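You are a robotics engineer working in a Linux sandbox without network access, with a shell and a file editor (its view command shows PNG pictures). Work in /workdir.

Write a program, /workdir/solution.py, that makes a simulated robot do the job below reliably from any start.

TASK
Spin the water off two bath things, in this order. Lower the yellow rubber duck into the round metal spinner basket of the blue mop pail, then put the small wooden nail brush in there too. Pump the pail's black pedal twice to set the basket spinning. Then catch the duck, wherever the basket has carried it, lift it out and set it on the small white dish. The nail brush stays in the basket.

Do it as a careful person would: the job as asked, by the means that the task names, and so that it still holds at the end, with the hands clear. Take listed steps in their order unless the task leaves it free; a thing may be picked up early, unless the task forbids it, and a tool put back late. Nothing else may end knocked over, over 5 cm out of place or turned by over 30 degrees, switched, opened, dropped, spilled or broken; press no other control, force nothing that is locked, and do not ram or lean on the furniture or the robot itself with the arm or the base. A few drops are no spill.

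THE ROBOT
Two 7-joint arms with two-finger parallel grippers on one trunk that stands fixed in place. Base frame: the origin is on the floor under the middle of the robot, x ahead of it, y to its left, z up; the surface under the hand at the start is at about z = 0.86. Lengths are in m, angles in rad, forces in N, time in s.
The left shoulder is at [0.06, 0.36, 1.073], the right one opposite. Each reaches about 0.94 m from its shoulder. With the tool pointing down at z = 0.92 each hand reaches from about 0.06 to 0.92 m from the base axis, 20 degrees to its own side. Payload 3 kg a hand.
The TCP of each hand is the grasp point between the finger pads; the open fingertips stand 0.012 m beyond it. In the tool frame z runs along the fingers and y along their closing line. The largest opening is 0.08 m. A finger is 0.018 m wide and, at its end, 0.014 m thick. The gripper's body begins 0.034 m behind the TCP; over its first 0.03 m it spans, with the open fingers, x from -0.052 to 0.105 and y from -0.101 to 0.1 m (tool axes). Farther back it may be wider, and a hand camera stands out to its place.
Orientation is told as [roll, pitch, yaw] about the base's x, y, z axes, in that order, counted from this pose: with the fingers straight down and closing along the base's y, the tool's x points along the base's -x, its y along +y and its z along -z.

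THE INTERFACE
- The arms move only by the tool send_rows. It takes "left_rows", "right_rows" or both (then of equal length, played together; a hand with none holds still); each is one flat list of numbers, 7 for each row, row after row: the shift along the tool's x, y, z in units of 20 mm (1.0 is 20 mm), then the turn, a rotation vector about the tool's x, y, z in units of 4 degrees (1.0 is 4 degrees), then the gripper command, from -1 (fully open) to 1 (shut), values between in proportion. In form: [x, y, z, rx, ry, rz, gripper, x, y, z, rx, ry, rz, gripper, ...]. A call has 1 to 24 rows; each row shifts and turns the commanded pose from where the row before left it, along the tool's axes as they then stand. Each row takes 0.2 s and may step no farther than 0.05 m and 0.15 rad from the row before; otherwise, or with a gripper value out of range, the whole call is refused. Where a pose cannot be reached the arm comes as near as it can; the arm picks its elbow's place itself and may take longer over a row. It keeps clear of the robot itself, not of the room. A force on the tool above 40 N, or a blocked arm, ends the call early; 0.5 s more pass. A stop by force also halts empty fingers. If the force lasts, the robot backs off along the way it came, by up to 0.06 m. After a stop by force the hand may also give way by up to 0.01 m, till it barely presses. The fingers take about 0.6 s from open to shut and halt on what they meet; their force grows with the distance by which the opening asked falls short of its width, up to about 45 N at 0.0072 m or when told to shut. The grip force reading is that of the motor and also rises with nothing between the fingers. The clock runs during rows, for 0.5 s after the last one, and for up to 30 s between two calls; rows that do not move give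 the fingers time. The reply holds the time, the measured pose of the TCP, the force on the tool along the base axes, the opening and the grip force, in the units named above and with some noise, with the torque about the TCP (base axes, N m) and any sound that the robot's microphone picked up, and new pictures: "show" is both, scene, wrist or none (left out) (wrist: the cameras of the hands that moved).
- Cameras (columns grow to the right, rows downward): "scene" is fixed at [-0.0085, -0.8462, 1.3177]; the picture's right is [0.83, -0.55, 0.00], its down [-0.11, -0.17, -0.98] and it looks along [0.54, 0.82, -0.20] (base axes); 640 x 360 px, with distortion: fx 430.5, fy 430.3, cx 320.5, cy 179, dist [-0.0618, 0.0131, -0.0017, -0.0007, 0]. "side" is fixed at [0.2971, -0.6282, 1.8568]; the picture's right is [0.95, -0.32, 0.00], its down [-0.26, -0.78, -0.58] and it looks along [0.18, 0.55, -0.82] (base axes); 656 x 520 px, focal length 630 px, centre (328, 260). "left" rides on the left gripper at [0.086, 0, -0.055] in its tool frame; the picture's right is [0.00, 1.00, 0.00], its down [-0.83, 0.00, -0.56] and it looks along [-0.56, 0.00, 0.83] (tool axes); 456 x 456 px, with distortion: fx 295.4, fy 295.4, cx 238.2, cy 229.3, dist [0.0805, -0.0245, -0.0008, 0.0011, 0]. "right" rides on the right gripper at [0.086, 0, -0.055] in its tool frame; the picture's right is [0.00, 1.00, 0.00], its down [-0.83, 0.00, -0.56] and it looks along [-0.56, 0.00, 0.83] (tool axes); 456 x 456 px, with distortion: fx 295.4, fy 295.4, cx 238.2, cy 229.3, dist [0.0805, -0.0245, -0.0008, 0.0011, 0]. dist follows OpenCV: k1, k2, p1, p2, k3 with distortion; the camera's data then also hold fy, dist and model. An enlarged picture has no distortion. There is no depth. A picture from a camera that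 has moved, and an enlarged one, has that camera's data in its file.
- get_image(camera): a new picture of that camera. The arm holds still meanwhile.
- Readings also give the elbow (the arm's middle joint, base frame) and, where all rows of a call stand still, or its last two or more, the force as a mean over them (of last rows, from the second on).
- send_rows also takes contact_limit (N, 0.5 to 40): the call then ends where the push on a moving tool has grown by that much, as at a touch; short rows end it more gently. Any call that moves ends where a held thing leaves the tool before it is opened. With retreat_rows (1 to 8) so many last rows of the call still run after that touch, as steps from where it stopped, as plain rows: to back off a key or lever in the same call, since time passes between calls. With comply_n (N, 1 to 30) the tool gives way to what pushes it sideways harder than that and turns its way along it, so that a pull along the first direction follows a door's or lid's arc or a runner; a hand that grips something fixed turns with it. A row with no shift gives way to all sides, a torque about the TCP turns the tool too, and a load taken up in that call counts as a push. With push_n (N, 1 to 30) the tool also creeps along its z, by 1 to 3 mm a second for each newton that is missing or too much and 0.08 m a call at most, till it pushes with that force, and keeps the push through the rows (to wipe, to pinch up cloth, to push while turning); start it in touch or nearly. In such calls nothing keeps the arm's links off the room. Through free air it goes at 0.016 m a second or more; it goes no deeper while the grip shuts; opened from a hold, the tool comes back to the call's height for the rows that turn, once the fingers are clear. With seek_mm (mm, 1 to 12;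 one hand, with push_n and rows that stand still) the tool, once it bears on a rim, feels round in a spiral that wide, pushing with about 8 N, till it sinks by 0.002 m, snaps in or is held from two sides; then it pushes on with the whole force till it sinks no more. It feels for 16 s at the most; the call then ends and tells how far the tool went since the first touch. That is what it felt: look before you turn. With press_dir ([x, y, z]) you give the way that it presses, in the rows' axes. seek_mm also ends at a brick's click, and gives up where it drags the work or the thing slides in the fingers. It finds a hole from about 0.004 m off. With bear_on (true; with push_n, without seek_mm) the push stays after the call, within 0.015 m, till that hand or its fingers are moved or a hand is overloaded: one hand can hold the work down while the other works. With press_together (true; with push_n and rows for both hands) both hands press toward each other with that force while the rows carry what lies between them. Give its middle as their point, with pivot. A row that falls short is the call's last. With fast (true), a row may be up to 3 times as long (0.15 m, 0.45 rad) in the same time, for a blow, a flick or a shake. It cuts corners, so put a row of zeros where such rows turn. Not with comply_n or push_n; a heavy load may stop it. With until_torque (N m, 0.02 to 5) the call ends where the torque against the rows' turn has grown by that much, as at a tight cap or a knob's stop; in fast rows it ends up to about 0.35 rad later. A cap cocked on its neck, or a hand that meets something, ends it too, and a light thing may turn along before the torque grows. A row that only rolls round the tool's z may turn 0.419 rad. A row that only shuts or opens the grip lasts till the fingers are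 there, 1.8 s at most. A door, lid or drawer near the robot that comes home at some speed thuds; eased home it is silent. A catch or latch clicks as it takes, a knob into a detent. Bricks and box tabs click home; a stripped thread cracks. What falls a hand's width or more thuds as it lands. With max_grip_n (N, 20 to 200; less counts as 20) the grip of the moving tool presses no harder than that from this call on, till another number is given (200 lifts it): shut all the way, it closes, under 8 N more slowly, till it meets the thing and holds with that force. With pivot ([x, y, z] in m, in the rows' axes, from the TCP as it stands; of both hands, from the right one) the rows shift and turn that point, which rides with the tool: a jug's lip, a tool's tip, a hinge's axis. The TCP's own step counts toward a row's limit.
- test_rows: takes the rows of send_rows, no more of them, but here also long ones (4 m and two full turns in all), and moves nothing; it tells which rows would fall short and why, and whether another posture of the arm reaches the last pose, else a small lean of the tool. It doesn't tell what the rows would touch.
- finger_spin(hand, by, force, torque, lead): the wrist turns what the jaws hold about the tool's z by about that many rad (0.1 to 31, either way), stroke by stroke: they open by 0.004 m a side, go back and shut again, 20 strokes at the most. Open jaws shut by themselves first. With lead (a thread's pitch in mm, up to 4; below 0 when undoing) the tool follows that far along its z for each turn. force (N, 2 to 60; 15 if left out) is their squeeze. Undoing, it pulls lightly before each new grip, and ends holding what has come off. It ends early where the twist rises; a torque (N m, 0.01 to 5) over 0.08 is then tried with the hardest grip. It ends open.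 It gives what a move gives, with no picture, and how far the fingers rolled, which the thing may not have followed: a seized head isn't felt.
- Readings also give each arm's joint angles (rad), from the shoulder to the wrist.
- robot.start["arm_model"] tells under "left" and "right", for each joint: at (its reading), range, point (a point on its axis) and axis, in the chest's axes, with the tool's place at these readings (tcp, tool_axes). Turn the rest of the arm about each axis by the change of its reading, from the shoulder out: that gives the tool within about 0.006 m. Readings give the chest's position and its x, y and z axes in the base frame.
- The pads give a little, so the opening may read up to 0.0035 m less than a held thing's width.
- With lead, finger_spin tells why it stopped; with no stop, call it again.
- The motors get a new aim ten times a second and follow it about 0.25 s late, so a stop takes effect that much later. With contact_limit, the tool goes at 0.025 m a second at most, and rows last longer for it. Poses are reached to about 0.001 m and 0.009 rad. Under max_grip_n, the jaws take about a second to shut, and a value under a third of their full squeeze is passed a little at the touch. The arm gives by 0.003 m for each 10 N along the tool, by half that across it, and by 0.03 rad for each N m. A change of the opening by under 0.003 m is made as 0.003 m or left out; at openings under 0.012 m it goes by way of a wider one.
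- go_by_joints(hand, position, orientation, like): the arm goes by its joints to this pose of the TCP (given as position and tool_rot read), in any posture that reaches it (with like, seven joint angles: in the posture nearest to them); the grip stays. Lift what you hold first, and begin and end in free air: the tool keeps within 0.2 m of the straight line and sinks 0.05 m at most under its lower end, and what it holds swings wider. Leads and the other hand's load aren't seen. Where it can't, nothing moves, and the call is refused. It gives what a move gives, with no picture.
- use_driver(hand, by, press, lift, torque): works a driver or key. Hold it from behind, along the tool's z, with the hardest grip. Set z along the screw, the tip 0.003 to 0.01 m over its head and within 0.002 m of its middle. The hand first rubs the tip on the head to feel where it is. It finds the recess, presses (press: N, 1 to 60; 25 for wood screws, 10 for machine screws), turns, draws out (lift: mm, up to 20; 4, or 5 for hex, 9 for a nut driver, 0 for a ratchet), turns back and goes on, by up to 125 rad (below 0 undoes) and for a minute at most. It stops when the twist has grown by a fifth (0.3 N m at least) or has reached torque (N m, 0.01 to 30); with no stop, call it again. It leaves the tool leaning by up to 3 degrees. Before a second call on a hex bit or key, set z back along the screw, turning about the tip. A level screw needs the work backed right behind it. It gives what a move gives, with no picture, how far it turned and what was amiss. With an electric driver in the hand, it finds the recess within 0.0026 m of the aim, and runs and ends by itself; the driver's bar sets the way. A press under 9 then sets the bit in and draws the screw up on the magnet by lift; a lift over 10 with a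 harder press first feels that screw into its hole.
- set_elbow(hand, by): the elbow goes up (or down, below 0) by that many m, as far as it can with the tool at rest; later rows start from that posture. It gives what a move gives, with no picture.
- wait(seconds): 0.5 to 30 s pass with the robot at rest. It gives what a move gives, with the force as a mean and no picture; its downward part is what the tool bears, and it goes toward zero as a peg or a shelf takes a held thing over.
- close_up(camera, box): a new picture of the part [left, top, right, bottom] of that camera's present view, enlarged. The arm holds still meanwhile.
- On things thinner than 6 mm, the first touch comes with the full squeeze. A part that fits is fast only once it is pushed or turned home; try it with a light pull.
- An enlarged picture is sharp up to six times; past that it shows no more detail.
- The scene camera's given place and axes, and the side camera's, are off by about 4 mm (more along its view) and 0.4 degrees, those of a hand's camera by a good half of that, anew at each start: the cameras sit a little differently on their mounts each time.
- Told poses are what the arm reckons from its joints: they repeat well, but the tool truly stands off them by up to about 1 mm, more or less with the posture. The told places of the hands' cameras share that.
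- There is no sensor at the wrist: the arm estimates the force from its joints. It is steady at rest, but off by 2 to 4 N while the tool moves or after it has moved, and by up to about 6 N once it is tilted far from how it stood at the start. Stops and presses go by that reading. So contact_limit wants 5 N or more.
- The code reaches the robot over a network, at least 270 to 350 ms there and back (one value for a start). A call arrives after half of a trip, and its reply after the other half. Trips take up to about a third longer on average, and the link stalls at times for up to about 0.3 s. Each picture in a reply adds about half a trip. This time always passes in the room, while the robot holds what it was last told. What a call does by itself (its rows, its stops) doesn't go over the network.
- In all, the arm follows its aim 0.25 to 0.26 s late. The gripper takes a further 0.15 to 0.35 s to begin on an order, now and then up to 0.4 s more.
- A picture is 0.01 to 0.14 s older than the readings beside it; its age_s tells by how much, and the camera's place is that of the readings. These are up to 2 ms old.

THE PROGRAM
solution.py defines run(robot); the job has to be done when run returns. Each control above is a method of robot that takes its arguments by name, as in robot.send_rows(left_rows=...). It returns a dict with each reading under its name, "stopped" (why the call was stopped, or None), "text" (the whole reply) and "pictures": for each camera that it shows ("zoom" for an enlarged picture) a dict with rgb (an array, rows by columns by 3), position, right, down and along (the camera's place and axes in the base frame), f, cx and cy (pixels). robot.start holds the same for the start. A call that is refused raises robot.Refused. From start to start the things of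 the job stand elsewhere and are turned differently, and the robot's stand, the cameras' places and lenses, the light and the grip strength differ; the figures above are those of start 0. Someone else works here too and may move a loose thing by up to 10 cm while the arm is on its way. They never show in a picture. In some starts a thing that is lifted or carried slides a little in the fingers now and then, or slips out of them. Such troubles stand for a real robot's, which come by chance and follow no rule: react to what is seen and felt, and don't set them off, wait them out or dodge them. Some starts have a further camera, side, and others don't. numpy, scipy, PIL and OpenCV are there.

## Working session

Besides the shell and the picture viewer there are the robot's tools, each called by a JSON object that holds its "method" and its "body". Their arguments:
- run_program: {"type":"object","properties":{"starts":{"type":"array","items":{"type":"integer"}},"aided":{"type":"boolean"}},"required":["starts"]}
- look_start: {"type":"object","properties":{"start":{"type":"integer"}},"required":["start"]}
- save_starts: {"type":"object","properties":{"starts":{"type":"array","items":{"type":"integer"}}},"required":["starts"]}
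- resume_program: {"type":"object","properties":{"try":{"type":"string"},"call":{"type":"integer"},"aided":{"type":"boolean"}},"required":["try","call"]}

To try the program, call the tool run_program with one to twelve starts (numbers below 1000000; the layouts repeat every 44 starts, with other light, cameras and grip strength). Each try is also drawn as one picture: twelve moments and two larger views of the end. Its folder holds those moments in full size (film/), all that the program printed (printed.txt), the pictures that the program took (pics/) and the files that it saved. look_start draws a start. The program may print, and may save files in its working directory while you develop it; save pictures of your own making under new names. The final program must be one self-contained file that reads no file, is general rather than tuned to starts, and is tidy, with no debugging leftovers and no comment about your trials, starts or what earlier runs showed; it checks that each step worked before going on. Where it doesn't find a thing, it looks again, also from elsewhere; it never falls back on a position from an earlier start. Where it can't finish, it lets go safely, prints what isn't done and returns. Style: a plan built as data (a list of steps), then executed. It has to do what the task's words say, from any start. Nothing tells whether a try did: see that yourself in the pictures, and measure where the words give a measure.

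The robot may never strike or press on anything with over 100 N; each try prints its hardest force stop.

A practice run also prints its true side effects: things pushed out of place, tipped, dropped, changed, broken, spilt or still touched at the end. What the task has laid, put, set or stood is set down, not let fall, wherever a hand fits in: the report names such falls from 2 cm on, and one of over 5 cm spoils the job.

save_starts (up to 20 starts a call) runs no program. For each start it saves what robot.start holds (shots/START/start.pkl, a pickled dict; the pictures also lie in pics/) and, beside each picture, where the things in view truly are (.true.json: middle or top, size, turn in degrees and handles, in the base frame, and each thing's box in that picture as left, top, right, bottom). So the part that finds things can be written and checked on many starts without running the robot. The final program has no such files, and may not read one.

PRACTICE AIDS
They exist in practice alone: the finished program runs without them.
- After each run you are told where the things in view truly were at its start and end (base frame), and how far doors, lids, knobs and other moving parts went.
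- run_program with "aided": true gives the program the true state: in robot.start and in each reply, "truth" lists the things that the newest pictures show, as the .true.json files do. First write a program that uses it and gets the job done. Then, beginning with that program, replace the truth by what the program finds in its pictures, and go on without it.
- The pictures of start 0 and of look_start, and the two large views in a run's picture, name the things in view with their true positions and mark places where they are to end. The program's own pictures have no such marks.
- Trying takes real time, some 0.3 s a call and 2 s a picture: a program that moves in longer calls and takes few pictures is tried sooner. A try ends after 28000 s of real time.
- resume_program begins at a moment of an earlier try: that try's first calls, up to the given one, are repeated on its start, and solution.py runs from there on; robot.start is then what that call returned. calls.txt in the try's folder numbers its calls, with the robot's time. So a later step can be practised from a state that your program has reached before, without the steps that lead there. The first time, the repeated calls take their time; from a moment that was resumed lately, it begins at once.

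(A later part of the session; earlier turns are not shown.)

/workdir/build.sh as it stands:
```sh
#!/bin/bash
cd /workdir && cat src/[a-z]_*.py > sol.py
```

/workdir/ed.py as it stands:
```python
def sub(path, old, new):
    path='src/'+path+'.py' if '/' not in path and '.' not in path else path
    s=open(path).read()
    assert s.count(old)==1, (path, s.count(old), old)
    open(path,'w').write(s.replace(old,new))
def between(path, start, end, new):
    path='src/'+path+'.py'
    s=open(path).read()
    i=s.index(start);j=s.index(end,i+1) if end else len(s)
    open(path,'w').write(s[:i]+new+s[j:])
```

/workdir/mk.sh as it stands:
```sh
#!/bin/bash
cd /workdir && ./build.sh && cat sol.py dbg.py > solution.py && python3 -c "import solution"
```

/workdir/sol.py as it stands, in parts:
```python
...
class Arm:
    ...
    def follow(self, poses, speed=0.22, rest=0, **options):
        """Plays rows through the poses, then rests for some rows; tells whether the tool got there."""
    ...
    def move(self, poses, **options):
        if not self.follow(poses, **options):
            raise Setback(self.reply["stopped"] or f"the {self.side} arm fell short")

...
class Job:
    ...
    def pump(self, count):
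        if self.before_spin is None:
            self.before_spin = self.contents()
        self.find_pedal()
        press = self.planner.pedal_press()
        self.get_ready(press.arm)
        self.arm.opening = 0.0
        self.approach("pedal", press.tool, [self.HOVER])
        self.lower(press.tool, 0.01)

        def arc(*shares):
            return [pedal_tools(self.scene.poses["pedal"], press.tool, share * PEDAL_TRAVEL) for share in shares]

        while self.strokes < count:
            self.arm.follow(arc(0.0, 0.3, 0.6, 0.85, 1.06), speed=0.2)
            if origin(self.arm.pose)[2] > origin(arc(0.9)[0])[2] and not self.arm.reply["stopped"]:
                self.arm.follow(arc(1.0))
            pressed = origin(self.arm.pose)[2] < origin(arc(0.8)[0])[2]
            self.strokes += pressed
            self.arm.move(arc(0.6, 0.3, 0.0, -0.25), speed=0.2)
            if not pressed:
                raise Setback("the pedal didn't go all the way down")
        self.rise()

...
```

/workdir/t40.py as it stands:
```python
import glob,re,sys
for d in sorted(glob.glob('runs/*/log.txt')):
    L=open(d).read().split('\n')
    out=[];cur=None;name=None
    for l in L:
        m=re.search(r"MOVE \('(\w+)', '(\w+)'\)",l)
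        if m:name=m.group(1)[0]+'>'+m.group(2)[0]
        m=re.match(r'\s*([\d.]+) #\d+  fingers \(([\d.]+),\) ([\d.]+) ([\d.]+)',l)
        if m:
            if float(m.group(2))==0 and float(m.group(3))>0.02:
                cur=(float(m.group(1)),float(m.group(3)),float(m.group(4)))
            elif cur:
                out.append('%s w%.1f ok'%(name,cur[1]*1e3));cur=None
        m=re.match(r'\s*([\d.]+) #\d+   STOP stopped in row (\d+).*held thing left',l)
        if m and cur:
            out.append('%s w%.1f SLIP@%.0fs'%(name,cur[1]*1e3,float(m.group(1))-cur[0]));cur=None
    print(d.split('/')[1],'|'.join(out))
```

```bash
cd /workdir && grep -n "STOP" runs/032_*/log.txt | grep -v "changed by as much" | cut -c1-220; grep -A22 "PRESS" runs/032_start70/log.txt | cut -c1-220; grep -H "END" runs/032_*/log.txt; python3 t40.py | grep ^032; python3 t41.py 032
```

```text
runs/032_start70/log.txt:135: 289.9 #70   STOP stopped in row 1 (right hand): the force on the tool passed its limit at 40 N (the readings are from after the
 267.5 #62 PRESS right c1.0 (0.679 -0.302 0.982) head 90 lean 0.30 span 0.54 tw 0.7 op 0.000
 272.6 #64   TEXT right hand out of reach, approached as far as the arm can: row 1
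 279.2 #65  lower to 0.070 left -0.0002
 279.2 #65  track 0.52 pedal (0.680 -0.052 0.860) yaw -90 up 1.00 ERR yaw -0.0
 282.9 #66  lower to 0.010 left -0.0003
 284.8 #67   off right [ 0.4 -3.5  8.9] 0.006 span 0.532 tw 0.76 [0.108, 0.401, -0.077, 1.93, 0.45, 0.846, -1.838] [-7.0, -5.9, 17.1]
 286.7 #68   off right [-0.3  3.6 -9.1] 0.012 span 0.544 tw 0.72 [0.12, 0.309, -0.086, 1.888, 0.386, 0.974, -1.751] [0.8, 1.3, 0.6]
 288.6 #69   off right [ 0.6 -0.5 10.8] 0.016 span 0.532 tw 0.76 [0.093, 0.4, -0.056, 1.927, 0.454, 0.85, -1.84] [-5.5, -1.5, 21.5]
 289.9 #70   STOP stopped in row 1 (right hand): the force on the tool passed its limit at 40 N (the readings are from after the
 289.9 #70   off right [ 3.3 -0.7 11.5] 0.016 span 0.533 tw 0.76 [0.091, 0.394, -0.058, 1.925, 0.443, 0.848, -1.836] [6.9, -3.1, 17.3]
 291.8 #71   off right [-1.   3.5 -9.6] 0.013 span 0.544 tw 0.72 [0.103, 0.309, -0.068, 1.888, 0.38, 0.977, -1.752] [-1.7, 0.1, 0.2]
 293.9 #72  look [ 0.68 -0.05  0.98] right c0.3 (0.671 -0.079 1.190) head 75 lean 0.03 span 0.66 tw 0.1 op 0.080
 300.6 #75  look [ 0.68 -0.05  0.98] right c0.2 (0.677 -0.049 1.190) head 165 lean 0.12 span 0.66 tw 1.6 op 0.080
 304.8 #76  search 0.89 pail (0.679 -0.049 0.860) yaw 0 up 1.00 ERR -1.3 0.1 1 views 0.1s
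 304.8 #76  look [ 0.68 -0.05  0.98] right c0.6 (0.680 -0.050 1.190) head -30 lean 0.12 span 0.70 tw -1.8 op 0.080
 313.0 #78 NOTE pail (0.680 -0.049 0.861) yaw -0 up 1.00 ERR -0.4 0.3 score 0.93 edge 0 0.150
 313.0 #78  search 0.34 duck (0.709 -0.097 0.978) yaw 126 up 1.00 ERR -1.1 0.6 -0.5 yaw -2 tilt 0 2 views 0.7s
 313.0 #78 NOTE duck (0.711 -0.096 0.978) yaw 131 up 1.00 ERR 0.7 1.9 -0.5 yaw 3 tilt 0 score 0.33 edge 0 0.150
 313.0 #78  search 0.93 pail (0.680 -0.049 0.861) yaw -0 up 1.00 ERR -0.4 0.2 2 views 0.1s
 313.0 #78 NOTE pail (0.680 -0.049 0.861) yaw -0 up 1.00 ERR -0.4 0.3 score 0.93 edge 0 0.150
 313.0 #78  search 0.56 brush (0.687 0.003 0.995) yaw -82 up 1.00 ERR 1.6 0.5 0.0 yaw 2 tilt 0 2 views 0.9s
 313.0 #78 NOTE brush (0.687 0.002 0.995) yaw -82 up 1.00 ERR 1.6 0.5 0.0 yaw 2 tilt 0 score 0.56 edge 0 0.150
done: pump the pedal twice and let the basket spin
runs/032_start59/log.txt: 389.0 #105 END cpu 50 spin 3753.7
runs/032_start60/log.txt: 366.7 #92 END cpu 52 spin 3533.2
runs/032_start64/log.txt: 380.2 #98 END cpu 54 spin 3676.1
runs/032_start66/log.txt: 391.4 #99 END cpu 50 spin 3504.1
runs/032_start68/log.txt: 411.5 #103 END cpu 54 spin 3379.4
runs/032_start70/log.txt: 402.6 #102 END cpu 52 spin 3766.6
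runs/032_start74/log.txt: 374.4 #99 END cpu 47 spin 3584.3
runs/032_start75/log.txt: 390.0 #104 END cpu 50 spin 3704.1
032_start59 d>p w42.0 ok|b>p w37.2 ok|d>d w46.4 ok
032_start60 d>p w42.1 ok|b>p w35.6 ok|d>d w42.1 ok
032_start64 d>p w41.8 ok|b>p w35.6 ok|d>d w41.8 ok
032_start66 d>p w42.0 ok|b>p w35.3 ok|d>d w42.0 ok
032_start68 d>p w41.9 ok|b>p w35.6 ok|d>d w41.9 ok
032_start70 d>p w42.0 ok|b>p w35.5 ok|d>d w41.8 ok
032_start74 d>p w42.0 ok|b>p w35.5 ok|d>d w42.0 ok
032_start75 d>p w42.0 ok|b>p w35.5 ok|d>d w46.5 ok
032_start59   duck r0.050 askew   -2 brush r0.031 at  -89 ang  54 | duck r0.056 askew    1 brush r0.068 at -134 ang  88 | cost 2.2
032_start60   duck r0.048 askew  -10 brush r0.044 at -173 ang 175 | duck r0.056 askew    2 brush r0.051 at -168 ang 178 | cost 0.5
032_start64   duck r0.041 askew  -13 brush r0.025 at  175 ang 118 | duck r0.054 askew   15 brush r0.050 at  154 ang 175 | cost 1.0
032_start66   duck r0.051 askew    0 brush r0.044 at -173 ang 162 | duck r0.056 askew    5 brush r0.052 at  175 ang  16 | cost 0.8
032_start68   duck r0.046 askew   -1 brush r0.023 at  154 ang  91 | duck r0.057 askew   -0 brush r0.072 at  140 ang  88 | cost 0.5
032_start70   duck r0.055 askew   11 brush r0.042 at  160 ang 175 | duck r0.057 askew    6 brush r0.051 at  140 ang  16 | cost 1.0
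032_start74   duck r0.049 askew   -5 brush r0.049 at  177 ang   0 | duck r0.055 askew    2 brush r0.050 at -170 ang 177 | cost 1.0
032_start75   duck r0.064 askew   -7 brush r0.041 at  178 ang  14 | duck r0.056 askew   -4 brush r0.085 at  137 ang  87 | cost 2.2
```

```bash
cd /workdir && for r in 029_start46 029_start48 029_start49 029_start51 029_start55 029_start56 029_start58 032_start59 032_start60 032_start64 032_start66 032_start68 032_start74 032_start75; do echo "== $r"; grep -A12 "lower to 0.010" runs/$r/log.txt | grep "off\|STOP" | sed 's/span.*\] \[/ F [/' | cut -c1-100 | awk '{printf "%s |", substr($0,index($0,"["))} END{print ""}'; done
```

```text
== 029_start46
[ 0.3 -3.7  7.7] 0.006  F [-7.3, -7.5, 22.4] |[ 0.2  3.4 -8.7] 0.004  F [-0.4, -1.5, -0.3] |[ 0.8 -1.7 10.9] 0.012  F [-3.3, -2.7, 25.3] |[ -2.4   2.2 -11.7] 0.015  F [1.1, -0.8, 0.7] |
== 029_start48
[ 1.  -4.2  9.7] 0.004  F [-5.9, -8.2, 17.6] |[ -1.4   5.6 -12.5] 0.015  F [0.8, -1.2, -0.5] |[ 0.8 -1.3 12.8] 0.013  F [-4.6, -1.4, 20.1] |[1.2 1.6 3. ] 0.005  F [-3.8, 1.1, 24.7] |[ -0.8  -1.  -12.4] 0.015  F [-0.3, -2.5, 4.9] |
== 029_start49
[-0.3 -3.9  8.6] 0.009  F [-2.5, -4.5, 13.9] |[-0.1  3.5 -9.7] 0.005  F [-0.4, -0.2, -0.2] |[ 0.8 -1.3 11.7] 0.006  F [-4.7, -1.4, 16.0] |[1.4 1.6 2.2] 0.009  F [-1.0, 2.5, 17.9] |[ -1.7   0.1 -12.7] 0.016  F [0.7, -0.5, 1.2] |
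== 029_start51
[ 1.2 -1.8  5.7] 0.012  F [-4.2, -7.0, 15.3] |[-0.2  1.9 -6.6] 0.010  F [0.2, -1.1, 1.2] |[ 1.1 -0.1  7.6] 0.013  F [-3.9, 1.3, 19.8] |[-0.6  1.4 -7.6] 0.015  F [1.1, -0.8, 1.2] |
== 029_start55
[ 0.2 -4.9 10.7] 0.010  F [-4.8, -9.0, 16.8] |[ -0.4   5.8 -11.9] 0.013  F [-0.8, -2.1, -2.6] |[ 1.7 -0.8 13.3] 0.013  F [-6.3, -0.9, 21.0] |[1.7 1.2 2.6] 0.003  F [-0.8, 1.6, 24.2] |[ -2.2  -1.7 -11.9] 0.013  F [0.9, -4.7, 2.8] |[ 1.2  0.8 -3.5] 0.005  F [-0.1, -1.3, -2.9] |
== 029_start56
[ 0.7 -3.6  9.6] 0.011  F [-4.1, -10.0, 17.3] |[ -1.4   5.  -10.5] 0.008  F [1.8, -2.1, -0.5] |[ 1.1 -1.8 11.6] 0.010  F [-3.1, -0.8, 22.0] |[1.3 1.7 2.7] 0.007  F [-0.8, 0.7, 26.4] |[ -1.7  -1.2 -11.9] 0.015  F [1.2, -3.1, 4.7] |
== 029_start58
[ 0.5 -1.6  6.5] 0.004  F [-2.8, -5.7, 18.0] |[-0.5  2.2 -6.6] 0.007  F [0.5, -0.9, -0.4] |[1.  0.2 7.7] 0.012  F [-4.5, 1.8, 22.1] |[-0.4 -0.2 -7.6] 0.011  F [0.5, 0.2, 0.0] |
== 032_start59
[ 0.2 -2.9  9.3] 0.008  F [-4.5, -4.8, 18.1] |[  0.3   2.4 -11.1] 0.015  F [0.6, -1.3, 0.2] |[ 1.1 -0.5 11.4] 0.014  F [-3.9, -2.5, 19.3] |[1.2 2.8 3.3] 0.010  F [-0.5, 2.9, 24.5] |[ -1.   -1.4 -14.2] 0.020  F [0.0, -1.3, 0.8] |
== 032_start60
[ 0.9 -2.1  7.2] 0.010  F [-7.3, -3.6, 21.4] |[-0.9  1.6 -7.4] 0.009  F [-0.3, 1.0, -0.3] |[ 1.6 -0.1  8.8] 0.011  F [-6.3, 2.5, 24.0] |[-0.3  0.4 -8.8] 0.010  F [-1.2, 0.6, 0.3] |
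== 032_start64
[ 0.7 -3.4  8.6] 0.013  F [-5.3, -5.1, 16.9] |[-0.5  3.5 -9. ] 0.011  F [-0.7, -1.0, 0.0] |[ 0.9 -0.  10.7] 0.011  F [-7.8, 0.4, 20.4] |[1.1 1.5 2.5] 0.009  F [-4.6, 3.0, 23.8] |[ -1.    0.2 -12.4] 0.016  F [-2.3, -1.0, 1.2] |
== 032_start66
[ 0.8 -2.1  6.6] 0.013  F [-4.4, -6.8, 17.0] |[-0.   3.2 -7.4] 0.010  F [-0.7, -0.1, -0.2] |[ 0.8 -0.7  8.4] 0.012  F [-3.6, 0.0, 20.6] |[-0.5  1.  -8.3] 0.012  F [-1.2, -0.8, -0.1] |
== 032_start68
[ 0.9 -2.5  6. ] 0.010  F [-5.3, -7.8, 16.4] |[-0.7  2.8 -6.3] 0.014  F [-0.3, -1.0, -0.3] |[ 0.8 -0.2  7.6] 0.016  F [-3.9, 1.3, 20.8] |[-0.2  1.7 -7.8] 0.012  F [0.4, -1.5, 0.0] |
== 032_start74
[ 0.9 -4.7  9.1] 0.008  F [-5.5, -7.6, 15.4] |[-0.6  5.3 -9.3] 0.009  F [-1.2, -1.9, -2.0] |[ 1.3 -2.5 11. ] 0.009  F [-4.2, -2.7, 19.0] |[ -2.1   0.8 -12.5] 0.012  F [0.5, -3.6, -0.8] |
== 032_start75
[ 0.9 -4.4  8.6] 0.007  F [-4.9, -7.4, 15.7] |[-0.8  4.2 -8.3] 0.008  F [0.3, 0.2, 0.3] |[ 1.5 -0.8 10.4] 0.012  F [-4.8, -1.1, 18.9] |[1.4 1.3 2.7] 0.009  F [-0.9, 1.4, 20.3] |[ -1.8   0.5 -12.5] 0.013  F [-0.2, -1.6, 0.5] |
```

```bash
cd /workdir && python3 - <<'EOF'
from ed import *
sub('g_job',"""            self.arm.follow(arc(0.0, 0.3, 0.6, 0.85, 1.06), speed=0.2)
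""","""            self.arm.follow(arc(0.0, 0.3, 0.6, 0.9, 1.1), speed=0.2)
""")
sub('g_job',"self.arm.follow(arc(1.0))","self.arm.follow(arc(1.0), contact_limit=8)")
sub('g_job',"self.arm.move(arc(0.6, 0.3, 0.0, -0.25), speed=0.2)","self.arm.move(arc(0.6, 0.3, 0.0, -0.35), speed=0.2)")
EOF
./mk.sh
```

```text
(no output)
```

{"method": "run_program", "body": {"starts": [76,77,78,80,83,85,86,87], "aided": true}}

```text
start 76: the program ran to its end; ended at 551 s after 140 calls; force stops 0; side effects: none; picture: runs/033_start76/film.png
truly, at the start (base frame, m): rubber duck middle [0.747, 0.111, 0.898], turned 161.0 degrees; mop spinner basket top [0.68, -0.15, 0.978], turned 1.0 degrees; nail brush middle [0.638, 0.08, 0.877], turned 63.0 degrees; mop pail pedal middle [0.68, -0.367, 0.956], turned to -0.0 degrees (shut 0.0, open 42.0); tablet dish middle [0.744, 0.408, 0.867], turned 5.0 degrees; mop spinner basket middle [0.68, -0.15, 1.001], turned to 1.3 degrees (shut 0.0, open 360.0)
truly, at the end (base frame, m): rubber duck middle [0.744, 0.412, 0.902], turned -173.0 degrees; mop spinner basket top [0.679, -0.15, 0.978], turned 172.0 degrees; nail brush middle [0.686, -0.099, 0.995], turned 76.0 degrees; mop pail pedal middle [0.681, -0.367, 0.956], turned to -0.0 degrees (shut 0.0, open 42.0); tablet dish middle [0.744, 0.408, 0.867], turned 5.0 degrees
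truly, parts that move: mop pail pedal turns from 0 (shut) to 42 (open) degrees: -0 at the start, -0 to 41 on the way, -0 at the end; mop spinner basket turns from 0 (shut) to 360 (open) degrees: 1.3 at the start, 1.3 to 1488.5 on the way, 1488.5 at the end; toothbrush button slides from 0 (shut) to 4 (open) mm: -0 at the start, -0 to -0 on the way, -0 at the end; brush washer switch slides from 0 (shut) to 14 (open) mm: 0 at the start, 0 to 0 on the way, 0 at the end; steriliser start button slides from 0 (shut) to 4 (open) mm: -0 at the start, -0 to -0 on the way, -0 at the end; steriliser lid turns from 0 (shut) to 100 (open) degrees: -0 at the start, -0 to -0 on the way, -0 at the end; charger contact bridge turns from 0 (shut) to 115 (open) degrees: 115 at the start, 115 to 115 on the way, 115 at the end; nail polish drawer slides from 0 (shut) to 370 (open) mm: 0 at the start, 0 to 0 on the way, 0 at the end
lower the duck into the basket: the duck is no longer where it was; tr
put the brush into the basket: stopped in row 4 (right hand): the held

start 77: the program ran to its end; ended at 424 s after 110 calls; force stops 0; side effects: none; picture: runs/033_start77/film.png
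truly, at the start (base frame, m): rubber duck middle [0.578, 0.117, 0.898], turned -180.0 degrees; mop spinner basket top [0.48, -0.15, 0.978], turned 1.0 degrees; nail brush middle [0.412, 0.092, 0.877], turned 100.0 degrees; mop pail pedal middle [0.48, -0.367, 0.956], turned to -0.0 degrees (shut 0.0, open 42.0); tablet dish middle [0.544, 0.277, 0.867], turned 2.0 degrees; mop spinner basket middle [0.48, -0.15, 1.001], turned to 1.3 degrees (shut 0.0, open 360.0); spin mop pail middle [0.48, -0.16, 0.98], turned 0.0 degrees; gel polish middle [0.67, -0.29, 0.895], turned -90.0 degrees; powder brush middle [0.65, -0.129, 0.875], turned -90.0 degrees
truly, at the end (base frame, m): rubber duck middle [0.546, 0.273, 0.902], turned -108.0 degrees; mop spinner basket top [0.479, -0.151, 0.978], turned 153.0 degrees; nail brush middle [0.438, -0.121, 0.995], turned 145.0 degrees; mop pail pedal middle [0.481, -0.368, 0.956], turned to -0.0 degrees (shut 0.0, open 42.0); tablet dish middle [0.544, 0.277, 0.867], turned 2.0 degrees; cleaning tablet middle [0.43, 0.59, 0.863], turned -90.0 degrees; cleaning tablet middle [0.43, 0.65, 0.863], turned -90.0 degrees; small jug middle [0.498, -0.793, 0.908], turned -150.0 degrees; water jug middle [0.505, 0.82, 0.93], turned 180.0 degrees
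truly, parts that move: mop pail pedal turns from 0 (shut) to 42 (open) degrees: -0 at the start, -0 to 40.1 on the way, -0 at the end; mop spinner basket turns from 0 (shut) to 360 (open) degrees: 1.3 at the start, 0.8 to 1456.9 on the way, 1456.9 at the end; brush washer switch slides from 0 (shut) to 14 (open) mm: 0 at the start, 0 to 0 on the way, 0 at the end; toothbrush button slides from 0 (shut) to 4 (open) mm: -0 at the start, -0 to -0 on the way, -0 at the end; steriliser start button slides from 0 (shut) to 4 (open) mm: -0 at the start, -0 to -0 on the way, -0 at the end; steriliser lid turns from 0 (shut) to 100 (open) degrees: -0 at the start, -0 to -0 on the way, -0 at the end; charger contact bridge turns from 0 (shut) to 115 (open) degrees: 115 at the start, 115 to 115 on the way, 115 at the end; nail polish drawer slides from 0 (shut) to 370 (open) mm: 0 at the start, 0 to 0 on the way, 0 at the end
lower the duck into the basket: stopped in row 8 (left hand): the held

start 78: the program ran to its end; ended at 424 s after 103 calls; force stops 0; side effects: none; picture: runs/033_start78/film.png
truly, at the start (base frame, m): rubber duck middle [0.634, 0.075, 0.898], turned -167.0 degrees; mop spinner basket top [0.68, -0.15, 0.978], turned 1.0 degrees; nail brush middle [0.702, 0.177, 0.877], turned 144.0 degrees; mop pail pedal middle [0.68, -0.367, 0.956], turned to -0.0 degrees (shut 0.0, open 42.0); tablet dish middle [0.703, 0.49, 0.867], turned -171.0 degrees; mop spinner basket middle [0.68, -0.15, 1.001], turned to 1.3 degrees (shut 0.0, open 360.0)
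truly, at the end (base frame, m): rubber duck middle [0.704, 0.491, 0.902], turned -150.0 degrees; mop spinner basket top [0.679, -0.15, 0.978], turned -70.0 degrees; nail brush middle [0.698, -0.102, 0.995], turned -86.0 degrees; mop pail pedal middle [0.681, -0.367, 0.956], turned to -0.0 degrees (shut 0.0, open 42.0); tablet dish middle [0.703, 0.49, 0.867], turned -171.0 degrees
truly, parts that move: mop pail pedal turns from 0 (shut) to 42 (open) degrees: -0 at the start, -0 to 39.6 on the way, -0 at the end; mop spinner basket turns from 0 (shut) to 360 (open) degrees: 1.3 at the start, 1.2 to 1538.9 on the way, 1538.9 at the end; toothbrush button slides from 0 (shut) to 4 (open) mm: -0 at the start, -0 to -0 on the way, -0 at the end; steriliser start button slides from 0 (shut) to 4 (open) mm: -0 at the start, -0 to -0 on the way, -0 at the end; ultrasonic start button slides from 0 (shut) to 4 (open) mm: -0 at the start, -0 to -0 on the way, -0 at the end; steriliser lid turns from 0 (shut) to 100 (open) degrees: -0 at the start, -0 to -0 on the way, -0 at the end; nail polish drawer slides from 0 (shut) to 370 (open) mm: 0 at the start, 0 to 0 on the way, 0 at the end; brush washer switch slides from 0 (shut) to 14 (open) mm: 0 at the start, 0 to 0 on the way, 0 at the end

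start 80: the program ran to its end; ended at 364 s after 95 calls; force stops 0; side effects: none; picture: runs/033_start80/film.png
truly, at the start (base frame, m): rubber duck middle [0.553, 0.311, 0.898], turned -138.0 degrees; mop spinner basket top [0.58, -0.15, 0.978], turned 1.0 degrees; nail brush middle [0.566, 0.065, 0.877], turned 7.0 degrees; mop pail pedal middle [0.58, -0.367, 0.956], turned to -0.0 degrees (shut 0.0, open 42.0); tablet dish middle [0.518, 0.163, 0.867], turned 98.0 degrees; mop spinner basket middle [0.58, -0.15, 1.001], turned to 1.3 degrees (shut 0.0, open 360.0); spin mop pail middle [0.58, -0.16, 0.98], turned 0.0 degrees
truly, at the end (base frame, m): rubber duck middle [0.518, 0.163, 0.902], turned -89.0 degrees; mop spinner basket top [0.58, -0.15, 0.978], turned 147.0 degrees; nail brush middle [0.573, -0.158, 0.995], turned 125.0 degrees; mop pail pedal middle [0.581, -0.367, 0.956], turned to -0.0 degrees (shut 0.0, open 42.0); tablet dish middle [0.518, 0.163, 0.867], turned 98.0 degrees; cleaning tablet middle [0.53, 0.59, 0.863], turned -90.0 degrees; cleaning tablet middle [0.53, 0.65, 0.863], turned -90.0 degrees
truly, parts that move: mop pail pedal turns from 0 (shut) to 42 (open) degrees: -0 at the start, -0 to 41.2 on the way, -0 at the end; mop spinner basket turns from 0 (shut) to 360 (open) degrees: 1.3 at the start, 1.2 to 3747.2 on the way, 3747.2 at the end; toothbrush button slides from 0 (shut) to 4 (open) mm: -0 at the start, -0 to -0 on the way, -0 at the end; brush washer switch slides from 0 (shut) to 14 (open) mm: 0 at the start, 0 to 0 on the way, 0 at the end; steriliser start button slides from 0 (shut) to 4 (open) mm: -0 at the start, -0 to -0 on the way, -0 at the end; nail polish drawer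 slides from 0 (shut) to 370 (open) mm: 0 at the start, 0 to 0 on the way, 0 at the end; brush washer disc turns from 0 (shut) to 360 (open) degrees: -0 at the start, -0 to -0 on the way, -0 at the end; nail lamp button slides from 0 (shut) to 4 (open) mm: -0 at the start, -0 to -0 on the way, -0 at the end

start 83: the program ran to its end; ended at 497 s after 126 calls; force stops 0; side effects: none; picture: runs/033_start83/film.png
truly, at the start (base frame, m): rubber duck middle [0.782, 0.089, 0.898], turned 45.0 degrees; mop spinner basket top [0.68, -0.15, 0.978], turned 1.0 degrees; nail brush middle [0.669, 0.165, 0.877], turned 126.0 degrees; mop pail pedal middle [0.68, -0.367, 0.956], turned to -0.0 degrees (shut 0.0, open 42.0); tablet dish middle [0.727, 0.477, 0.867], turned -69.0 degrees; mop spinner basket middle [0.68, -0.15, 1.001], turned to 1.3 degrees (shut 0.0, open 360.0)
truly, at the end (base frame, m): rubber duck middle [0.726, 0.476, 0.902], turned -105.0 degrees; mop spinner basket top [0.68, -0.15, 0.978], turned -75.0 degrees; nail brush middle [0.628, -0.17, 0.995], turned -17.0 degrees; mop pail pedal middle [0.681, -0.367, 0.956], turned to -0.0 degrees (shut 0.0, open 42.0); tablet dish middle [0.727, 0.477, 0.867], turned -69.0 degrees
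truly, parts that move: mop pail pedal turns from 0 (shut) to 42 (open) degrees: -0 at the start, -0 to 40.8 on the way, -0 at the end; mop spinner basket turns from 0 (shut) to 360 (open) degrees: 1.3 at the start, 1.3 to 3884.8 on the way, 3884.8 at the end; toothbrush button slides from 0 (shut) to 4 (open) mm: -0 at the start, -0 to -0 on the way, -0 at the end; brush washer switch slides from 0 (shut) to 14 (open) mm: 0 at the start, 0 to 0 on the way, 0 at the end; steriliser start button slides from 0 (shut) to 4 (open) mm: -0 at the start, -0 to -0 on the way, -0 at the end; ultrasonic start button slides from 0 (shut) to 4 (open) mm: -0 at the start, -0 to -0 on the way, -0 at the end; steriliser lid turns from 0 (shut) to 100 (open) degrees: -0 at the start, -0 to -0 on the way, -0 at the end; charger contact bridge turns from 0 (shut) to 115 (open) degrees: 115 at the start, 115 to 115 on the way, 115 at the end
lower the duck into the basket: the duck is no longer where it was; tr

start 85: the program ran to its end; ended at 434 s after 113 calls; force stops 0; side effects: none; picture: runs/033_start85/film.png
truly, at the start (base frame, m): rubber duck middle [0.699, 0.201, 0.898], turned 52.0 degrees; mop spinner basket top [0.68, -0.1, 0.978], turned 1.0 degrees; nail brush middle [0.597, 0.323, 0.877], turned -114.0 degrees; mop pail pedal middle [0.68, -0.317, 0.956], turned to -0.0 degrees (shut 0.0, open 42.0); tablet dish middle [0.736, 0.366, 0.867], turned 29.0 degrees; mop spinner basket middle [0.68, -0.1, 1.001], turned to 1.3 degrees (shut 0.0, open 360.0); spin mop pail middle [0.68, -0.11, 0.98], turned 0.0 degrees
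truly, at the end (base frame, m): rubber duck middle [0.734, 0.367, 0.902], turned 177.0 degrees; mop spinner basket top [0.68, -0.1, 0.978], turned 167.0 degrees; nail brush middle [0.616, -0.068, 0.995], turned 66.0 degrees; mop pail pedal middle [0.681, -0.317, 0.956], turned to -0.0 degrees (shut 0.0, open 42.0); tablet dish middle [0.736, 0.366, 0.867], turned 29.0 degrees; rings box drawer middle [0.28, -0.997, 1.451], slid to 0.0 (shut 0.0, open 0.125)
truly, parts that move: mop pail pedal turns from 0 (shut) to 42 (open) degrees: -0 at the start, -0 to 40.8 on the way, -0 at the end; mop spinner basket turns from 0 (shut) to 360 (open) degrees: 1.3 at the start, -5.9 to 4128.8 on the way, 4127.1 at the end; rings box drawer slides from 0 (shut) to 125 (open) mm: 0 at the start, 0 to 0 on the way, 0 at the end; toothbrush button slides from 0 (shut) to 4 (open) mm: -0 at the start, -0 to -0 on the way, -0 at the end; steriliser start button slides from 0 (shut) to 4 (open) mm: -0 at the start, -0 to -0 on the way, -0 at the end; steriliser lid turns from 0 (shut) to 100 (open) degrees: -0 at the start, -0 to -0 on the way, -0 at the end; nail polish drawer slides from 0 (shut) to 370 (open) mm: 0 at the start, 0 to 0 on the way, 0 at the end; brush washer switch slides from 0 (shut) to 14 (open) mm: 0 at the start, 0 to 0 on the way, 0 at the end
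put the brush into the basket: the hand met something on its way down;
put the brush into the basket: the hand met something on its way down;

start 86: the program ran to its end; ended at 677 s after 144 calls; force stops 0; side effects: none; picture: runs/033_start86/film.png
truly, at the start (base frame, m): rubber duck middle [0.716, 0.118, 0.898], turned -159.0 degrees; mop spinner basket top [0.73, -0.15, 0.978], turned 1.0 degrees; nail brush middle [0.637, 0.33, 0.877], turned -53.0 degrees; mop pail pedal middle [0.73, -0.367, 0.956], turned to -0.0 degrees (shut 0.0, open 42.0); tablet dish middle [0.797, 0.366, 0.867], turned -78.0 degrees; mop spinner basket middle [0.73, -0.15, 1.001], turned to 1.3 degrees (shut 0.0, open 360.0); spin mop pail middle [0.73, -0.16, 0.98], turned 0.0 degrees
truly, at the end (base frame, m): rubber duck middle [0.753, -0.161, 1.005], turned -176.0 degrees; mop spinner basket top [0.73, -0.15, 0.978], turned 1.0 degrees; nail brush middle [0.637, 0.33, 0.877], turned -53.0 degrees; mop pail pedal middle [0.73, -0.367, 0.956], turned to -0.0 degrees (shut 0.0, open 42.0); tablet dish middle [0.797, 0.366, 0.867], turned -78.0 degrees
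truly, parts that move: mop pail pedal turns from 0 (shut) to 42 (open) degrees: -0 at the start, -0 to -0 on the way, -0 at the end; mop spinner basket turns from 0 (shut) to 360 (open) degrees: 1.3 at the start, 1.1 to 1.4 on the way, 1.4 at the end; toothbrush button slides from 0 (shut) to 4 (open) mm: -0 at the start, -0 to -0 on the way, -0 at the end; steriliser start button slides from 0 (shut) to 4 (open) mm: -0 at the start, -0 to -0 on the way, -0 at the end; monday lid turns from 0 (shut) to 110 (open) degrees: -0 at the start, -0 to -0 on the way, -0 at the end; tuesday lid turns from 0 (shut) to 110 (open) degrees: -0 at the start, -0 to -0 on the way, -0 at the end; wednesday lid turns from 0 (shut) to 110 (open) degrees: -0 at the start, -0 to -0 on the way, -0 at the end; thursday lid turns from 0 (shut) to 110 (open) degrees: -0 at the start, -0 to -0 on the way, -0 at the end
lower the duck into the basket: the duck is no longer where it was; tr
lower the duck into the basket: the duck slipped out of the fingers; t
put the brush into the basket: the hand met something on its way down;
put the brush into the basket: the hand met something on its way down;
put the brush into the basket: the brush is no longer where it was; tr
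put the brush into the basket: the brush is no longer where it was; tr
put the brush into the basket: the brush is no longer where it was; tr
put the brush into the basket: the brush is no longer where it was; tr
put the brush into the basket: the brush is no longer where it was; tr
put the brush into the basket: the brush is no longer where it was; tr
put the brush into the basket: the brush is no longer where it was; tr
put the brush into the basket: the brush is no longer where it was; tr
put the brush into the basket: the brush is no longer where it was; tr
put the brush into the basket: the brush is no longer where it was; tr
stopped: too many attempts went wrong
not done: put the brush into the basket
not done: pump the pedal twice and let the basket spin
not done: set the duck on the dish
not done: leave the brush in the basket

start 87: the program ran to its end; ended at 376 s after 102 calls; force stops 0; side effects: none; picture: runs/033_start87/film.png
truly, at the start (base frame, m): rubber duck middle [0.751, 0.309, 0.898], turned 156.0 degrees; mop spinner basket top [0.73, -0.1, 0.978], turned 1.0 degrees; nail brush middle [0.64, 0.143, 0.877], turned -143.0 degrees; mop pail pedal middle [0.73, -0.317, 0.956], turned to -0.0 degrees (shut 0.0, open 42.0); tablet dish middle [0.675, 0.456, 0.867], turned 90.0 degrees
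truly, at the end (base frame, m): rubber duck middle [0.673, 0.456, 0.902], turned 43.0 degrees; mop spinner basket top [0.73, -0.1, 0.978], turned 49.0 degrees; nail brush middle [0.794, -0.131, 0.995], turned -118.0 degrees; mop pail pedal middle [0.731, -0.317, 0.956], turned to -0.0 degrees (shut 0.0, open 42.0); tablet dish middle [0.675, 0.456, 0.867], turned 90.0 degrees
truly, parts that move: mop pail pedal turns from 0 (shut) to 42 (open) degrees: -0 at the start, -0 to 41 on the way, -0 at the end; mop spinner basket turns from 0 (shut) to 360 (open) degrees: 1.3 at the start, 1.1 to 4009.3 on the way, 4009.1 at the end; toothbrush button slides from 0 (shut) to 4 (open) mm: -0 at the start, -0 to -0 on the way, -0 at the end; brush washer switch slides from 0 (shut) to 14 (open) mm: 0 at the start, 0 to 0 on the way, 0 at the end; steriliser start button slides from 0 (shut) to 4 (open) mm: -0 at the start, -0 to -0 on the way, -0 at the end; steriliser lid turns from 0 (shut) to 100 (open) degrees: -0 at the start, -0 to -0 on the way, -0 at the end; nail polish drawer slides from 0 (shut) to 370 (open) mm: 0 at the start, 0 to 0 on the way, 0 at the end; battery drawer slides from 0 (shut) to 370 (open) mm: 0 at the start, 0 to 0 on the way, 0 at the end
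```

```bash
cd /workdir && cut -c1-190 runs/033_start86/log.txt | grep -v "mount\|transfer\|swivel\|NOTE pail\|search.*pail\| look \|out of reach\|pedal" | sed -n '6,85p'
```

```text
  55.7 #13 NOTE brush (0.698 -0.901 0.877) yaw -0 up -1.00 ERR 61.2 -1230.6 0.0 yaw 53 tilt 0 score 0.37 edge 0 0.137
done: find the things
  55.7 #13  search 0.52 duck (0.717 0.116 0.860) yaw -156 up 1.00 ERR 0.7 -2.0 -0.5 yaw 3 tilt 0 4 views 4.4s
  68.3 #15  search 0.67 duck (0.716 0.117 0.860) yaw -155 up 1.00 ERR 0.1 -0.6 -0.5 yaw 4 tilt 0 1 views 0.5s
  72.7 #16 NOTE duck (0.716 0.118 0.860) yaw -160 up 1.00 ERR -0.1 -0.4 -0.5 yaw -1 tilt 0 score 0.76 edge 0 0.137
  72.7 #16 MOVE ('duck', 'pail') left c0.3 (0.701 0.112 0.917) head 20 lean 0.15 span 0.63 tw 1.5 op 0.071 aside None held [-0.024 -0.     0.054] 3.3s
  83.4 #17   off right [ 0.1 -0.8 -2.9] 0.007 span 0.471 tw -0.79 [0.031, -0.752, -0.536, 2.178, -0.353, 1.639, 0.379] [1.3, 0.3, 1.0]
 100.3 #21  lower to 0.070 left 0.0002
 100.3 #21  track 0.02 duck (0.737 0.099 0.860) yaw -161 up 1.00 ERR -15.0 27.8 -0.5 yaw -8 tilt 0
lower the duck into the basket: the duck is no longer where it was; trying again
 107.7 #23  search 0.58 duck (0.762 0.059 0.860) yaw -151 up 1.00 ERR 0.5 0.6 -0.5 yaw 2 tilt 0 1 views 0.3s
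 112.4 #24 NOTE duck (0.762 0.059 0.860) yaw -152 up 1.00 ERR 0.2 1.0 -0.5 yaw 1 tilt 0 score 0.60 edge 0 0.137
 112.4 #24 MOVE ('duck', 'pail') left c0.7 (0.746 0.053 0.917) head -107 lean 0.30 span 0.66 tw -0.7 op 0.077 aside left held [0.027 0.014 0.052] 3.0s
 131.7 #27  lower to 0.070 left -0.0002
 131.7 #27  track 0.53 duck (0.762 0.059 0.860) yaw -151 up 1.00 ERR -0.1 1.0 -0.5 yaw 2 tilt 0
 135.8 #28  lower to 0.000 left 0.0009
 135.8 #28  track 0.42 duck (0.761 0.059 0.860) yaw -150 up 1.00 ERR -0.7 1.0 -0.5 yaw 3 tilt 0
 139.9 #29  fingers (0.0,) 0.0465 17.9
 141.9 #30  in hand 0.46 duck (0.761 0.062 0.885) yaw -150 up 1.00 ERR -0.5 1.0 0.6 yaw 3 tilt 1 held [0.0272 0.013  0.0518]
 141.9 #30  setting left c0.7 (0.743 0.153 0.918) head -30 lean 0.30 span 0.57 tw 0.5 op 0.062 aside left thing [0.013 0.318 0.   ]
 141.9 #30  haul 12:d0.15,r0.31,z0.96 0.0s
 145.8 #31  in hand 0.48 duck (0.740 0.173 0.904) yaw -73 up 1.00 ERR -0.9 -0.0 -0.1 yaw 3 tilt 0 held [0.0272 0.0126 0.0519]
 145.8 #31  setting left c0.4 (0.743 0.153 0.918) head -30 lean 0.30 span 0.57 tw 0.5 op 0.062 aside left thing [0.013 0.318 0.   ]
 145.8 #31  haul 2:d0.15,r0.31,z0.96 0.0s
 150.8 #34   STOP stopped in row 2 (left hand): the held thing left the tool; the commanded pose is now the measured one
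lower the duck into the basket: the duck slipped out of the fingers; trying again
 153.6 #35  fingers (0.07,) 0.0696 0.0
 158.3 #37  search 0.61 duck (0.818 0.190 0.860) yaw -73 up 1.00 ERR -5.3 0.3 11.5 yaw 8 tilt 119 1 views 0.3s
 165.9 #39 NOTE duck (0.787 0.190 0.894) yaw -89 up -0.00 ERR 1.5 0.9 8.0 yaw -8 tilt 119 score 0.50 edge 0 0.137
 165.9 #39 MOVE ('duck', 'pail') left c3.8 (0.808 0.205 0.915) head -104 lean 0.30 span 0.68 tw -0.8 op 0.071 aside None held [-0.024 -0.017  0.014] 1.3s
 182.6 #42  lower to 0.070 left -0.0005
 182.6 #42  track 0.39 duck (0.790 0.190 0.894) yaw -85 up -0.00 ERR 3.9 3.3 8.0 yaw -4 tilt 119
 186.7 #43  lower to 0.000 left 0.0001
 186.7 #43  track 0.28 duck (0.792 0.188 0.894) yaw -78 up -0.00 ERR 5.9 5.9 8.0 yaw 3 tilt 119
 190.6 #44  fingers (0.0,) 0.0408 17.5
 192.7 #45  in hand 0.29 duck (0.786 0.187 0.912) yaw -91 up -0.06 ERR 4.2 1.1 -0.3 yaw 6 tilt 104 held [-0.0293 -0.0171  0.0182]
 192.7 #45  setting left c9.8 (0.761 -0.126 1.047) head 180 lean 0.60 span 0.69 tw -1.6 op 0.054 aside None thing [0.02  0.039 0.155]
 192.7 #45  haul 16:d0.17,r0.27,z0.97 25:d0.16,r0.03,z1.19 0.2s
 204.3 #48  in hand 0.41 duck (0.738 -0.117 1.157) yaw -170 up 0.04 ERR -0.0 -2.5 -0.3 yaw 4 tilt 100 held [-0.0292 -0.0184  0.0178]
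 204.3 #48  track 0.84 pail (0.730 -0.150 0.860) yaw 0 up 1.00 ERR 0.0 0.3
 204.3 #48  setting left c9.6 (0.761 -0.137 1.047) head 180 lean 0.60 span 0.70 tw -1.6 op 0.054 aside None thing [0.02  0.029 0.156]
 204.3 #48  haul 5:d0.16,r0.02,z1.19 0.0s
 214.2 #51  lower to 0.020 left 0.0002
 216.4 #52  lower to -0.001 left 0.0009
 218.7 #53  fingers (0.0545,) 0.0545 0.1
 240.2 #59  search 0.28 duck (0.757 -0.127 1.012) yaw 172 up -0.00 ERR -1.4 -3.0 7.0 yaw -12 tilt 113 2 views 0.6s
 240.2 #59 NOTE duck (0.757 -0.126 1.012) yaw 170 up -0.00 ERR -2.4 -2.0 7.0 yaw -14 tilt 113 score 0.27 edge 0 0.139
done: lower the duck into the basket
 247.4 #60  search 0.46 brush (0.700 -0.901 0.877) yaw -180 up -1.00 ERR 63.3 -1231.2 -0.0 yaw 53 tilt 0 1 views 0.4s
 252.0 #61 NOTE brush (0.698 -0.902 0.877) yaw -179 up -1.00 ERR 61.4 -1231.7 0.0 yaw 54 tilt 0 score 0.39 edge 0 0.139
 252.0 #61 MOVE ('brush', 'pail') right c1.8 (0.673 -0.902 0.883) head -14 lean 0.45 span 0.66 tw -0.2 op 0.064 aside None held [-0.02   0.003  0.016] 3.5s
 272.1 #64  lower to 0.070 left 0.0004
 272.1 #64  track 0.22 brush (0.700 -0.900 0.877) yaw -179 up -1.00 ERR 62.6 -1230.4 0.0 yaw 54 tilt 0
 276.2 #65   STOP stopped in row 4 (right hand): the force on the tool changed by as much as was asked; the commanded pose now l
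 276.2 #65   off right [ 0.7 -0.3  9.8] 0.010 span 0.659 tw -0.21 [-0.466, 0.955, -0.41, 1.246, 0.838, 0.707, -0.967] [-0.2, 0.3, 3.6]
put the brush into the basket: the hand met something on its way down; trying again
 281.2 #67  search 0.47 brush (0.700 -0.900 0.877) yaw -0 up -1.00 ERR 63.1 -1229.7 -0.0 yaw 53 tilt 0 1 views 0.4s
 287.0 #68 NOTE brush (0.698 -0.900 0.877) yaw -0 up -1.00 ERR 61.4 -1230.0 0.0 yaw 53 tilt 0 score 0.37 edge 0 0.139
 287.0 #68 MOVE ('brush', 'pail') right c4.9 (0.673 -0.900 0.883) head -15 lean 0.45 span 0.66 tw -0.2 op 0.064 aside None held [-0.02   0.003  0.016] 3.4s
 307.9 #71  lower to 0.070 left 0.0001
 307.9 #71  track 0.24 brush (0.700 -0.900 0.877) yaw 0 up -1.00 ERR 63.5 -1230.4 0.0 yaw 53 tilt 0
 312.0 #72   STOP stopped in row 4 (right hand): the force on the tool changed by as much as was asked; the commanded pose now l
 312.0 #72   off right [ 0.2 -0.7  9.2] 0.019 span 0.657 tw -0.23 [-0.744, 0.897, 0.002, 1.292, 0.403, 0.586, -0.777] [1.2, 0.6, 4.0]
put the brush into the basket: the hand met something on its way down; trying again
 317.0 #74  search 0.47 brush (0.701 -0.900 0.877) yaw -1 up -1.00 ERR 63.5 -1229.8 -0.0 yaw 52 tilt 0 1 views 0.4s
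 322.1 #75 NOTE brush (0.698 -0.900 0.877) yaw -1 up -1.00 ERR 61.4 -1230.3 0.0 yaw 52 tilt 0 score 0.36 edge 0 0.139
 322.1 #75 MOVE ('brush', 'pail') right c7.9 (0.673 -0.900 0.883) head -1 lean 0.45 span 0.67 tw 0.1 op 0.058 aside None held [-0.02   0.     0.016] 3.7s
 342.6 #78  lower to 0.070 left -0.0005
 342.6 #78  track 0.30 brush (0.699 -0.899 0.877) yaw -1 up -1.00 ERR 62.4 -1229.0 0.0 yaw 52 tilt 0
 346.7 #79  lower to 0.000 left -0.0001
 346.7 #79  track 0.05 brush (0.710 -0.903 0.877) yaw 2 up -1.00 ERR 73.1 -1232.7 0.0 yaw 55 tilt 0
put the brush into the basket: the brush is no longer where it was; trying again
 351.5 #81  search 0.46 brush (0.700 -0.900 0.877) yaw -0 up -1.00 ERR 63.1 -1229.8 -0.0 yaw 53 tilt 0 1 views 0.3s
 357.3 #82 NOTE brush (0.698 -0.899 0.877) yaw 176 up -1.00 ERR 61.3 -1229.2 0.0 yaw 49 tilt 0 score 0.37 edge 0 0.139
 357.3 #82 MOVE ('brush', 'pail') right c7.5 (0.673 -0.898 0.883) head -4 lean 0.45 span 0.66 tw -0.0 op 0.058 aside None held [-0.02   0.     0.016] 3.1s
 378.0 #85  lower to 0.070 left -0.0002
 378.0 #85  track 0.29 brush (0.699 -0.899 0.877) yaw 179 up -1.00 ERR 62.4 -1229.0 0.0 yaw 52 tilt 0
 382.2 #86   STOP stopped in row 3 (right hand): the force on the tool changed by as much as was asked; the commanded pose now l
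 382.2 #86   off right [0.1 0.5 5.6] 0.005 span 0.664 tw -0.00 [-0.843, 0.918, 0.129, 1.258, 0.323, 0.646, -0.948] [-0.2, 0.2, 3.4]
 382.2 #86  lower to 0.000 left 0.0056
```

```bash
cd /workdir && cut -c1-190 runs/033_start85/log.txt | grep -v "mount\|transfer\|swivel\|NOTE pail\|search\| look \|out of reach\|pedal" | sed -n '5,60p'
```

```text
  70.6 #16 MOVE ('duck', 'pail') left c0.1 (0.710 0.213 0.917) head -129 lean 0.00 span 0.58 tw -1.2 op 0.071 aside None held [-0.016 -0.     0.057] 4.0s
  90.8 #19  lower to 0.070 left 0.0001
  90.8 #19  track 0.48 duck (0.700 0.201 0.860) yaw 52 up 1.00 ERR 0.8 -0.5 -0.5 yaw -0 tilt 0
  95.0 #20  lower to 0.000 left 0.0006
  95.0 #20  track 0.50 duck (0.700 0.200 0.860) yaw 53 up 1.00 ERR 1.2 -0.7 -0.5 yaw 1 tilt 0
  98.7 #21  fingers (0.0,) 0.0421 17.7
 100.9 #22  in hand 0.60 duck (0.701 0.202 0.884) yaw 51 up 1.00 ERR 0.5 -0.1 -0.4 yaw -0 tilt 0 held [-0.0159  0.0003  0.0575]
 100.9 #22  setting left c0.9 (0.645 -0.092 1.036) head 165 lean 0.00 span 0.67 tw -2.0 op 0.058 aside None thing [-0.048  0.013  0.118]
 100.9 #22  haul 9:d0.17,r0.22,z0.96 30:d0.12,r0.02,z1.19 0.0s
 112.0 #25  in hand 0.39 duck (0.653 -0.099 1.131) yaw -16 up 0.97 ERR -0.2 0.3 0.6 yaw -2 tilt 16 held [-0.0131  0.0001  0.0582]
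 112.0 #25  track 0.85 pail (0.679 -0.100 0.860) yaw -0 up 1.00 ERR -1.3 -0.2
 112.0 #25  setting left c0.6 (0.645 -0.092 1.037) head 165 lean 0.00 span 0.67 tw -2.0 op 0.058 aside None thing [-0.046  0.012  0.119]
 112.0 #25  haul 5:d0.12,r0.02,z1.19 0.0s
 122.1 #28  lower to 0.020 left -0.0004
 124.2 #29  lower to -0.001 left 0.0010
 126.5 #30  fingers (0.0581,) 0.058 0.2
 134.3 #34 NOTE duck (0.633 -0.087 0.978) yaw -18 up 1.00 ERR 1.6 0.9 -0.5 yaw -3 tilt 0 score 0.32 edge 0 0.139
done: lower the duck into the basket
 144.8 #36 NOTE brush (0.598 0.323 0.877) yaw 65 up 1.00 ERR 1.4 0.1 -0.0 yaw -1 tilt 0 score 0.68 edge 0 0.139
 144.8 #36 MOVE ('brush', 'pail') right c1.0 (0.585 0.294 0.893) head 65 lean 0.45 span 0.67 tw -0.5 op 0.058 aside None held [-0.022  0.     0.028] 2.6s
 171.0 #41   off right [-1.6 -0.6 -2.7] 0.007 span 0.705 tw -0.52 [0.777, 0.723, 0.182, 0.899, -0.014, 1.0, -0.265] [-0.8, -1.6, 1.6]
 182.2 #43  lower to 0.070 left -0.0002
 182.2 #43  track 0.61 brush (0.597 0.324 0.877) yaw 65 up 1.00 ERR 0.1 0.8 -0.0 yaw -1 tilt 0
 186.4 #44  lower to 0.000 left 0.0001
 186.4 #44  track 0.44 brush (0.597 0.324 0.877) yaw 65 up 1.00 ERR -0.3 0.6 -0.0 yaw -1 tilt 0
 189.9 #45  fingers (0.0,) 0.0353 23.6
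 192.1 #46  in hand 0.42 brush (0.598 0.323 0.901) yaw 66 up 1.00 ERR 0.0 0.3 0.5 yaw -1 tilt 0 held [-0.0216  0.0005  0.0284]
 192.1 #46  setting right c2.7 (0.704 -0.107 1.041) head -15 lean 0.00 span 0.63 tw -1.4 op 0.051 aside None thing [ 0.046 -0.012  0.153]
 192.1 #46  haul 5:d0.15,r0.31,z0.94 28:d0.15,r0.02,z1.19 0.0s
 202.2 #49  in hand 0.27 brush (0.708 -0.109 1.156) yaw -14 up 0.78 ERR -4.8 2.2 -1.0 yaw 1 tilt 32 held [-0.0145  0.0004  0.0325]
 202.2 #49  track 0.83 pail (0.681 -0.099 0.860) yaw -0 up 1.00 ERR 1.1 0.7
 202.2 #49  setting right c3.5 (0.704 -0.107 1.045) head -15 lean 0.15 span 0.60 tw -1.4 op 0.051 aside None thing [ 0.043 -0.011  0.155]
 202.2 #49  haul 6:d0.16,r0.02,z1.19 0.0s
 211.0 #52   STOP stopped in row 4 (right hand): the force on the tool changed by as much as was asked; the commanded pose now l
 211.0 #52   off right [-2.6  2.3 39. ] 0.004 span 0.608 tw -1.43 [0.52, 0.354, -0.141, 1.541, -0.047, 1.127, 0.668] [-4.4, 2.0, 1.0]
put the brush into the basket: the hand met something on its way down; trying again
 212.7 #53  setting right c4.4 (0.697 -0.122 1.045) head -75 lean 0.15 span 0.62 tw -2.5 op 0.051 aside None thing [ 0.023 -0.04   0.155]
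 212.7 #53  haul 13:d0.15,r0.02,z1.19 0.0s
 216.4 #54  in hand 0.37 brush (0.696 -0.133 1.161) yaw -74 up 0.87 ERR -1.2 5.9 -3.2 yaw 1 tilt 19 held [-0.0149  0.0005  0.0325]
 216.4 #54  track 0.83 pail (0.681 -0.100 0.860) yaw -0 up 1.00 ERR 0.6 0.3
 216.4 #54  setting right c4.4 (0.697 -0.122 1.045) head -75 lean 0.15 span 0.62 tw -2.5 op 0.051 aside None thing [ 0.023 -0.041  0.155]
 216.4 #54  haul 5:d0.15,r0.02,z1.19 0.0s
 225.0 #57   STOP stopped in row 4 (right hand): the force on the tool changed by as much as was asked; the commanded pose now l
 225.0 #57   off right [-1.6  4.6 39. ] 0.008 span 0.627 tw -2.45 [0.602, 0.421, -0.25, 1.422, -0.042, 1.323, 1.689] [-2.2, 4.5, 1.5]
put the brush into the basket: the hand met something on its way down; trying again
 226.7 #58  setting right c4.6 (0.705 -0.090 1.045) head 45 lean 0.15 span 0.61 tw -0.4 op 0.051 aside None thing [0.039 0.024 0.155]
 226.7 #58  haul 22:d0.16,r0.02,z1.19 0.0s
 232.3 #59  in hand 0.35 brush (0.710 -0.079 1.161) yaw 45 up 0.87 ERR -4.1 -2.6 -3.8 yaw 0 tilt 19 held [-0.0151  0.0005  0.0324]
 232.3 #59  track 0.79 pail (0.681 -0.099 0.860) yaw -0 up 1.00 ERR 0.6 1.4
 232.3 #59  setting right c4.4 (0.705 -0.090 1.045) head 45 lean 0.15 span 0.61 tw -0.4 op 0.051 aside None thing [0.039 0.025 0.155]
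 232.3 #59  haul 5:d0.16,r0.02,z1.19 0.0s
 242.2 #62  lower to 0.020 left 0.0001
 244.6 #63  lower to -0.001 left 0.0004
 246.7 #64  fingers (0.0513,) 0.0511 0.1
 256.9 #68 NOTE brush (0.712 -0.078 0.995) yaw 40 up 1.00 ERR 0.1 1.1 0.0 yaw 1 tilt 0 score 0.39 edge 0 0.140
done: put the brush into the basket
```

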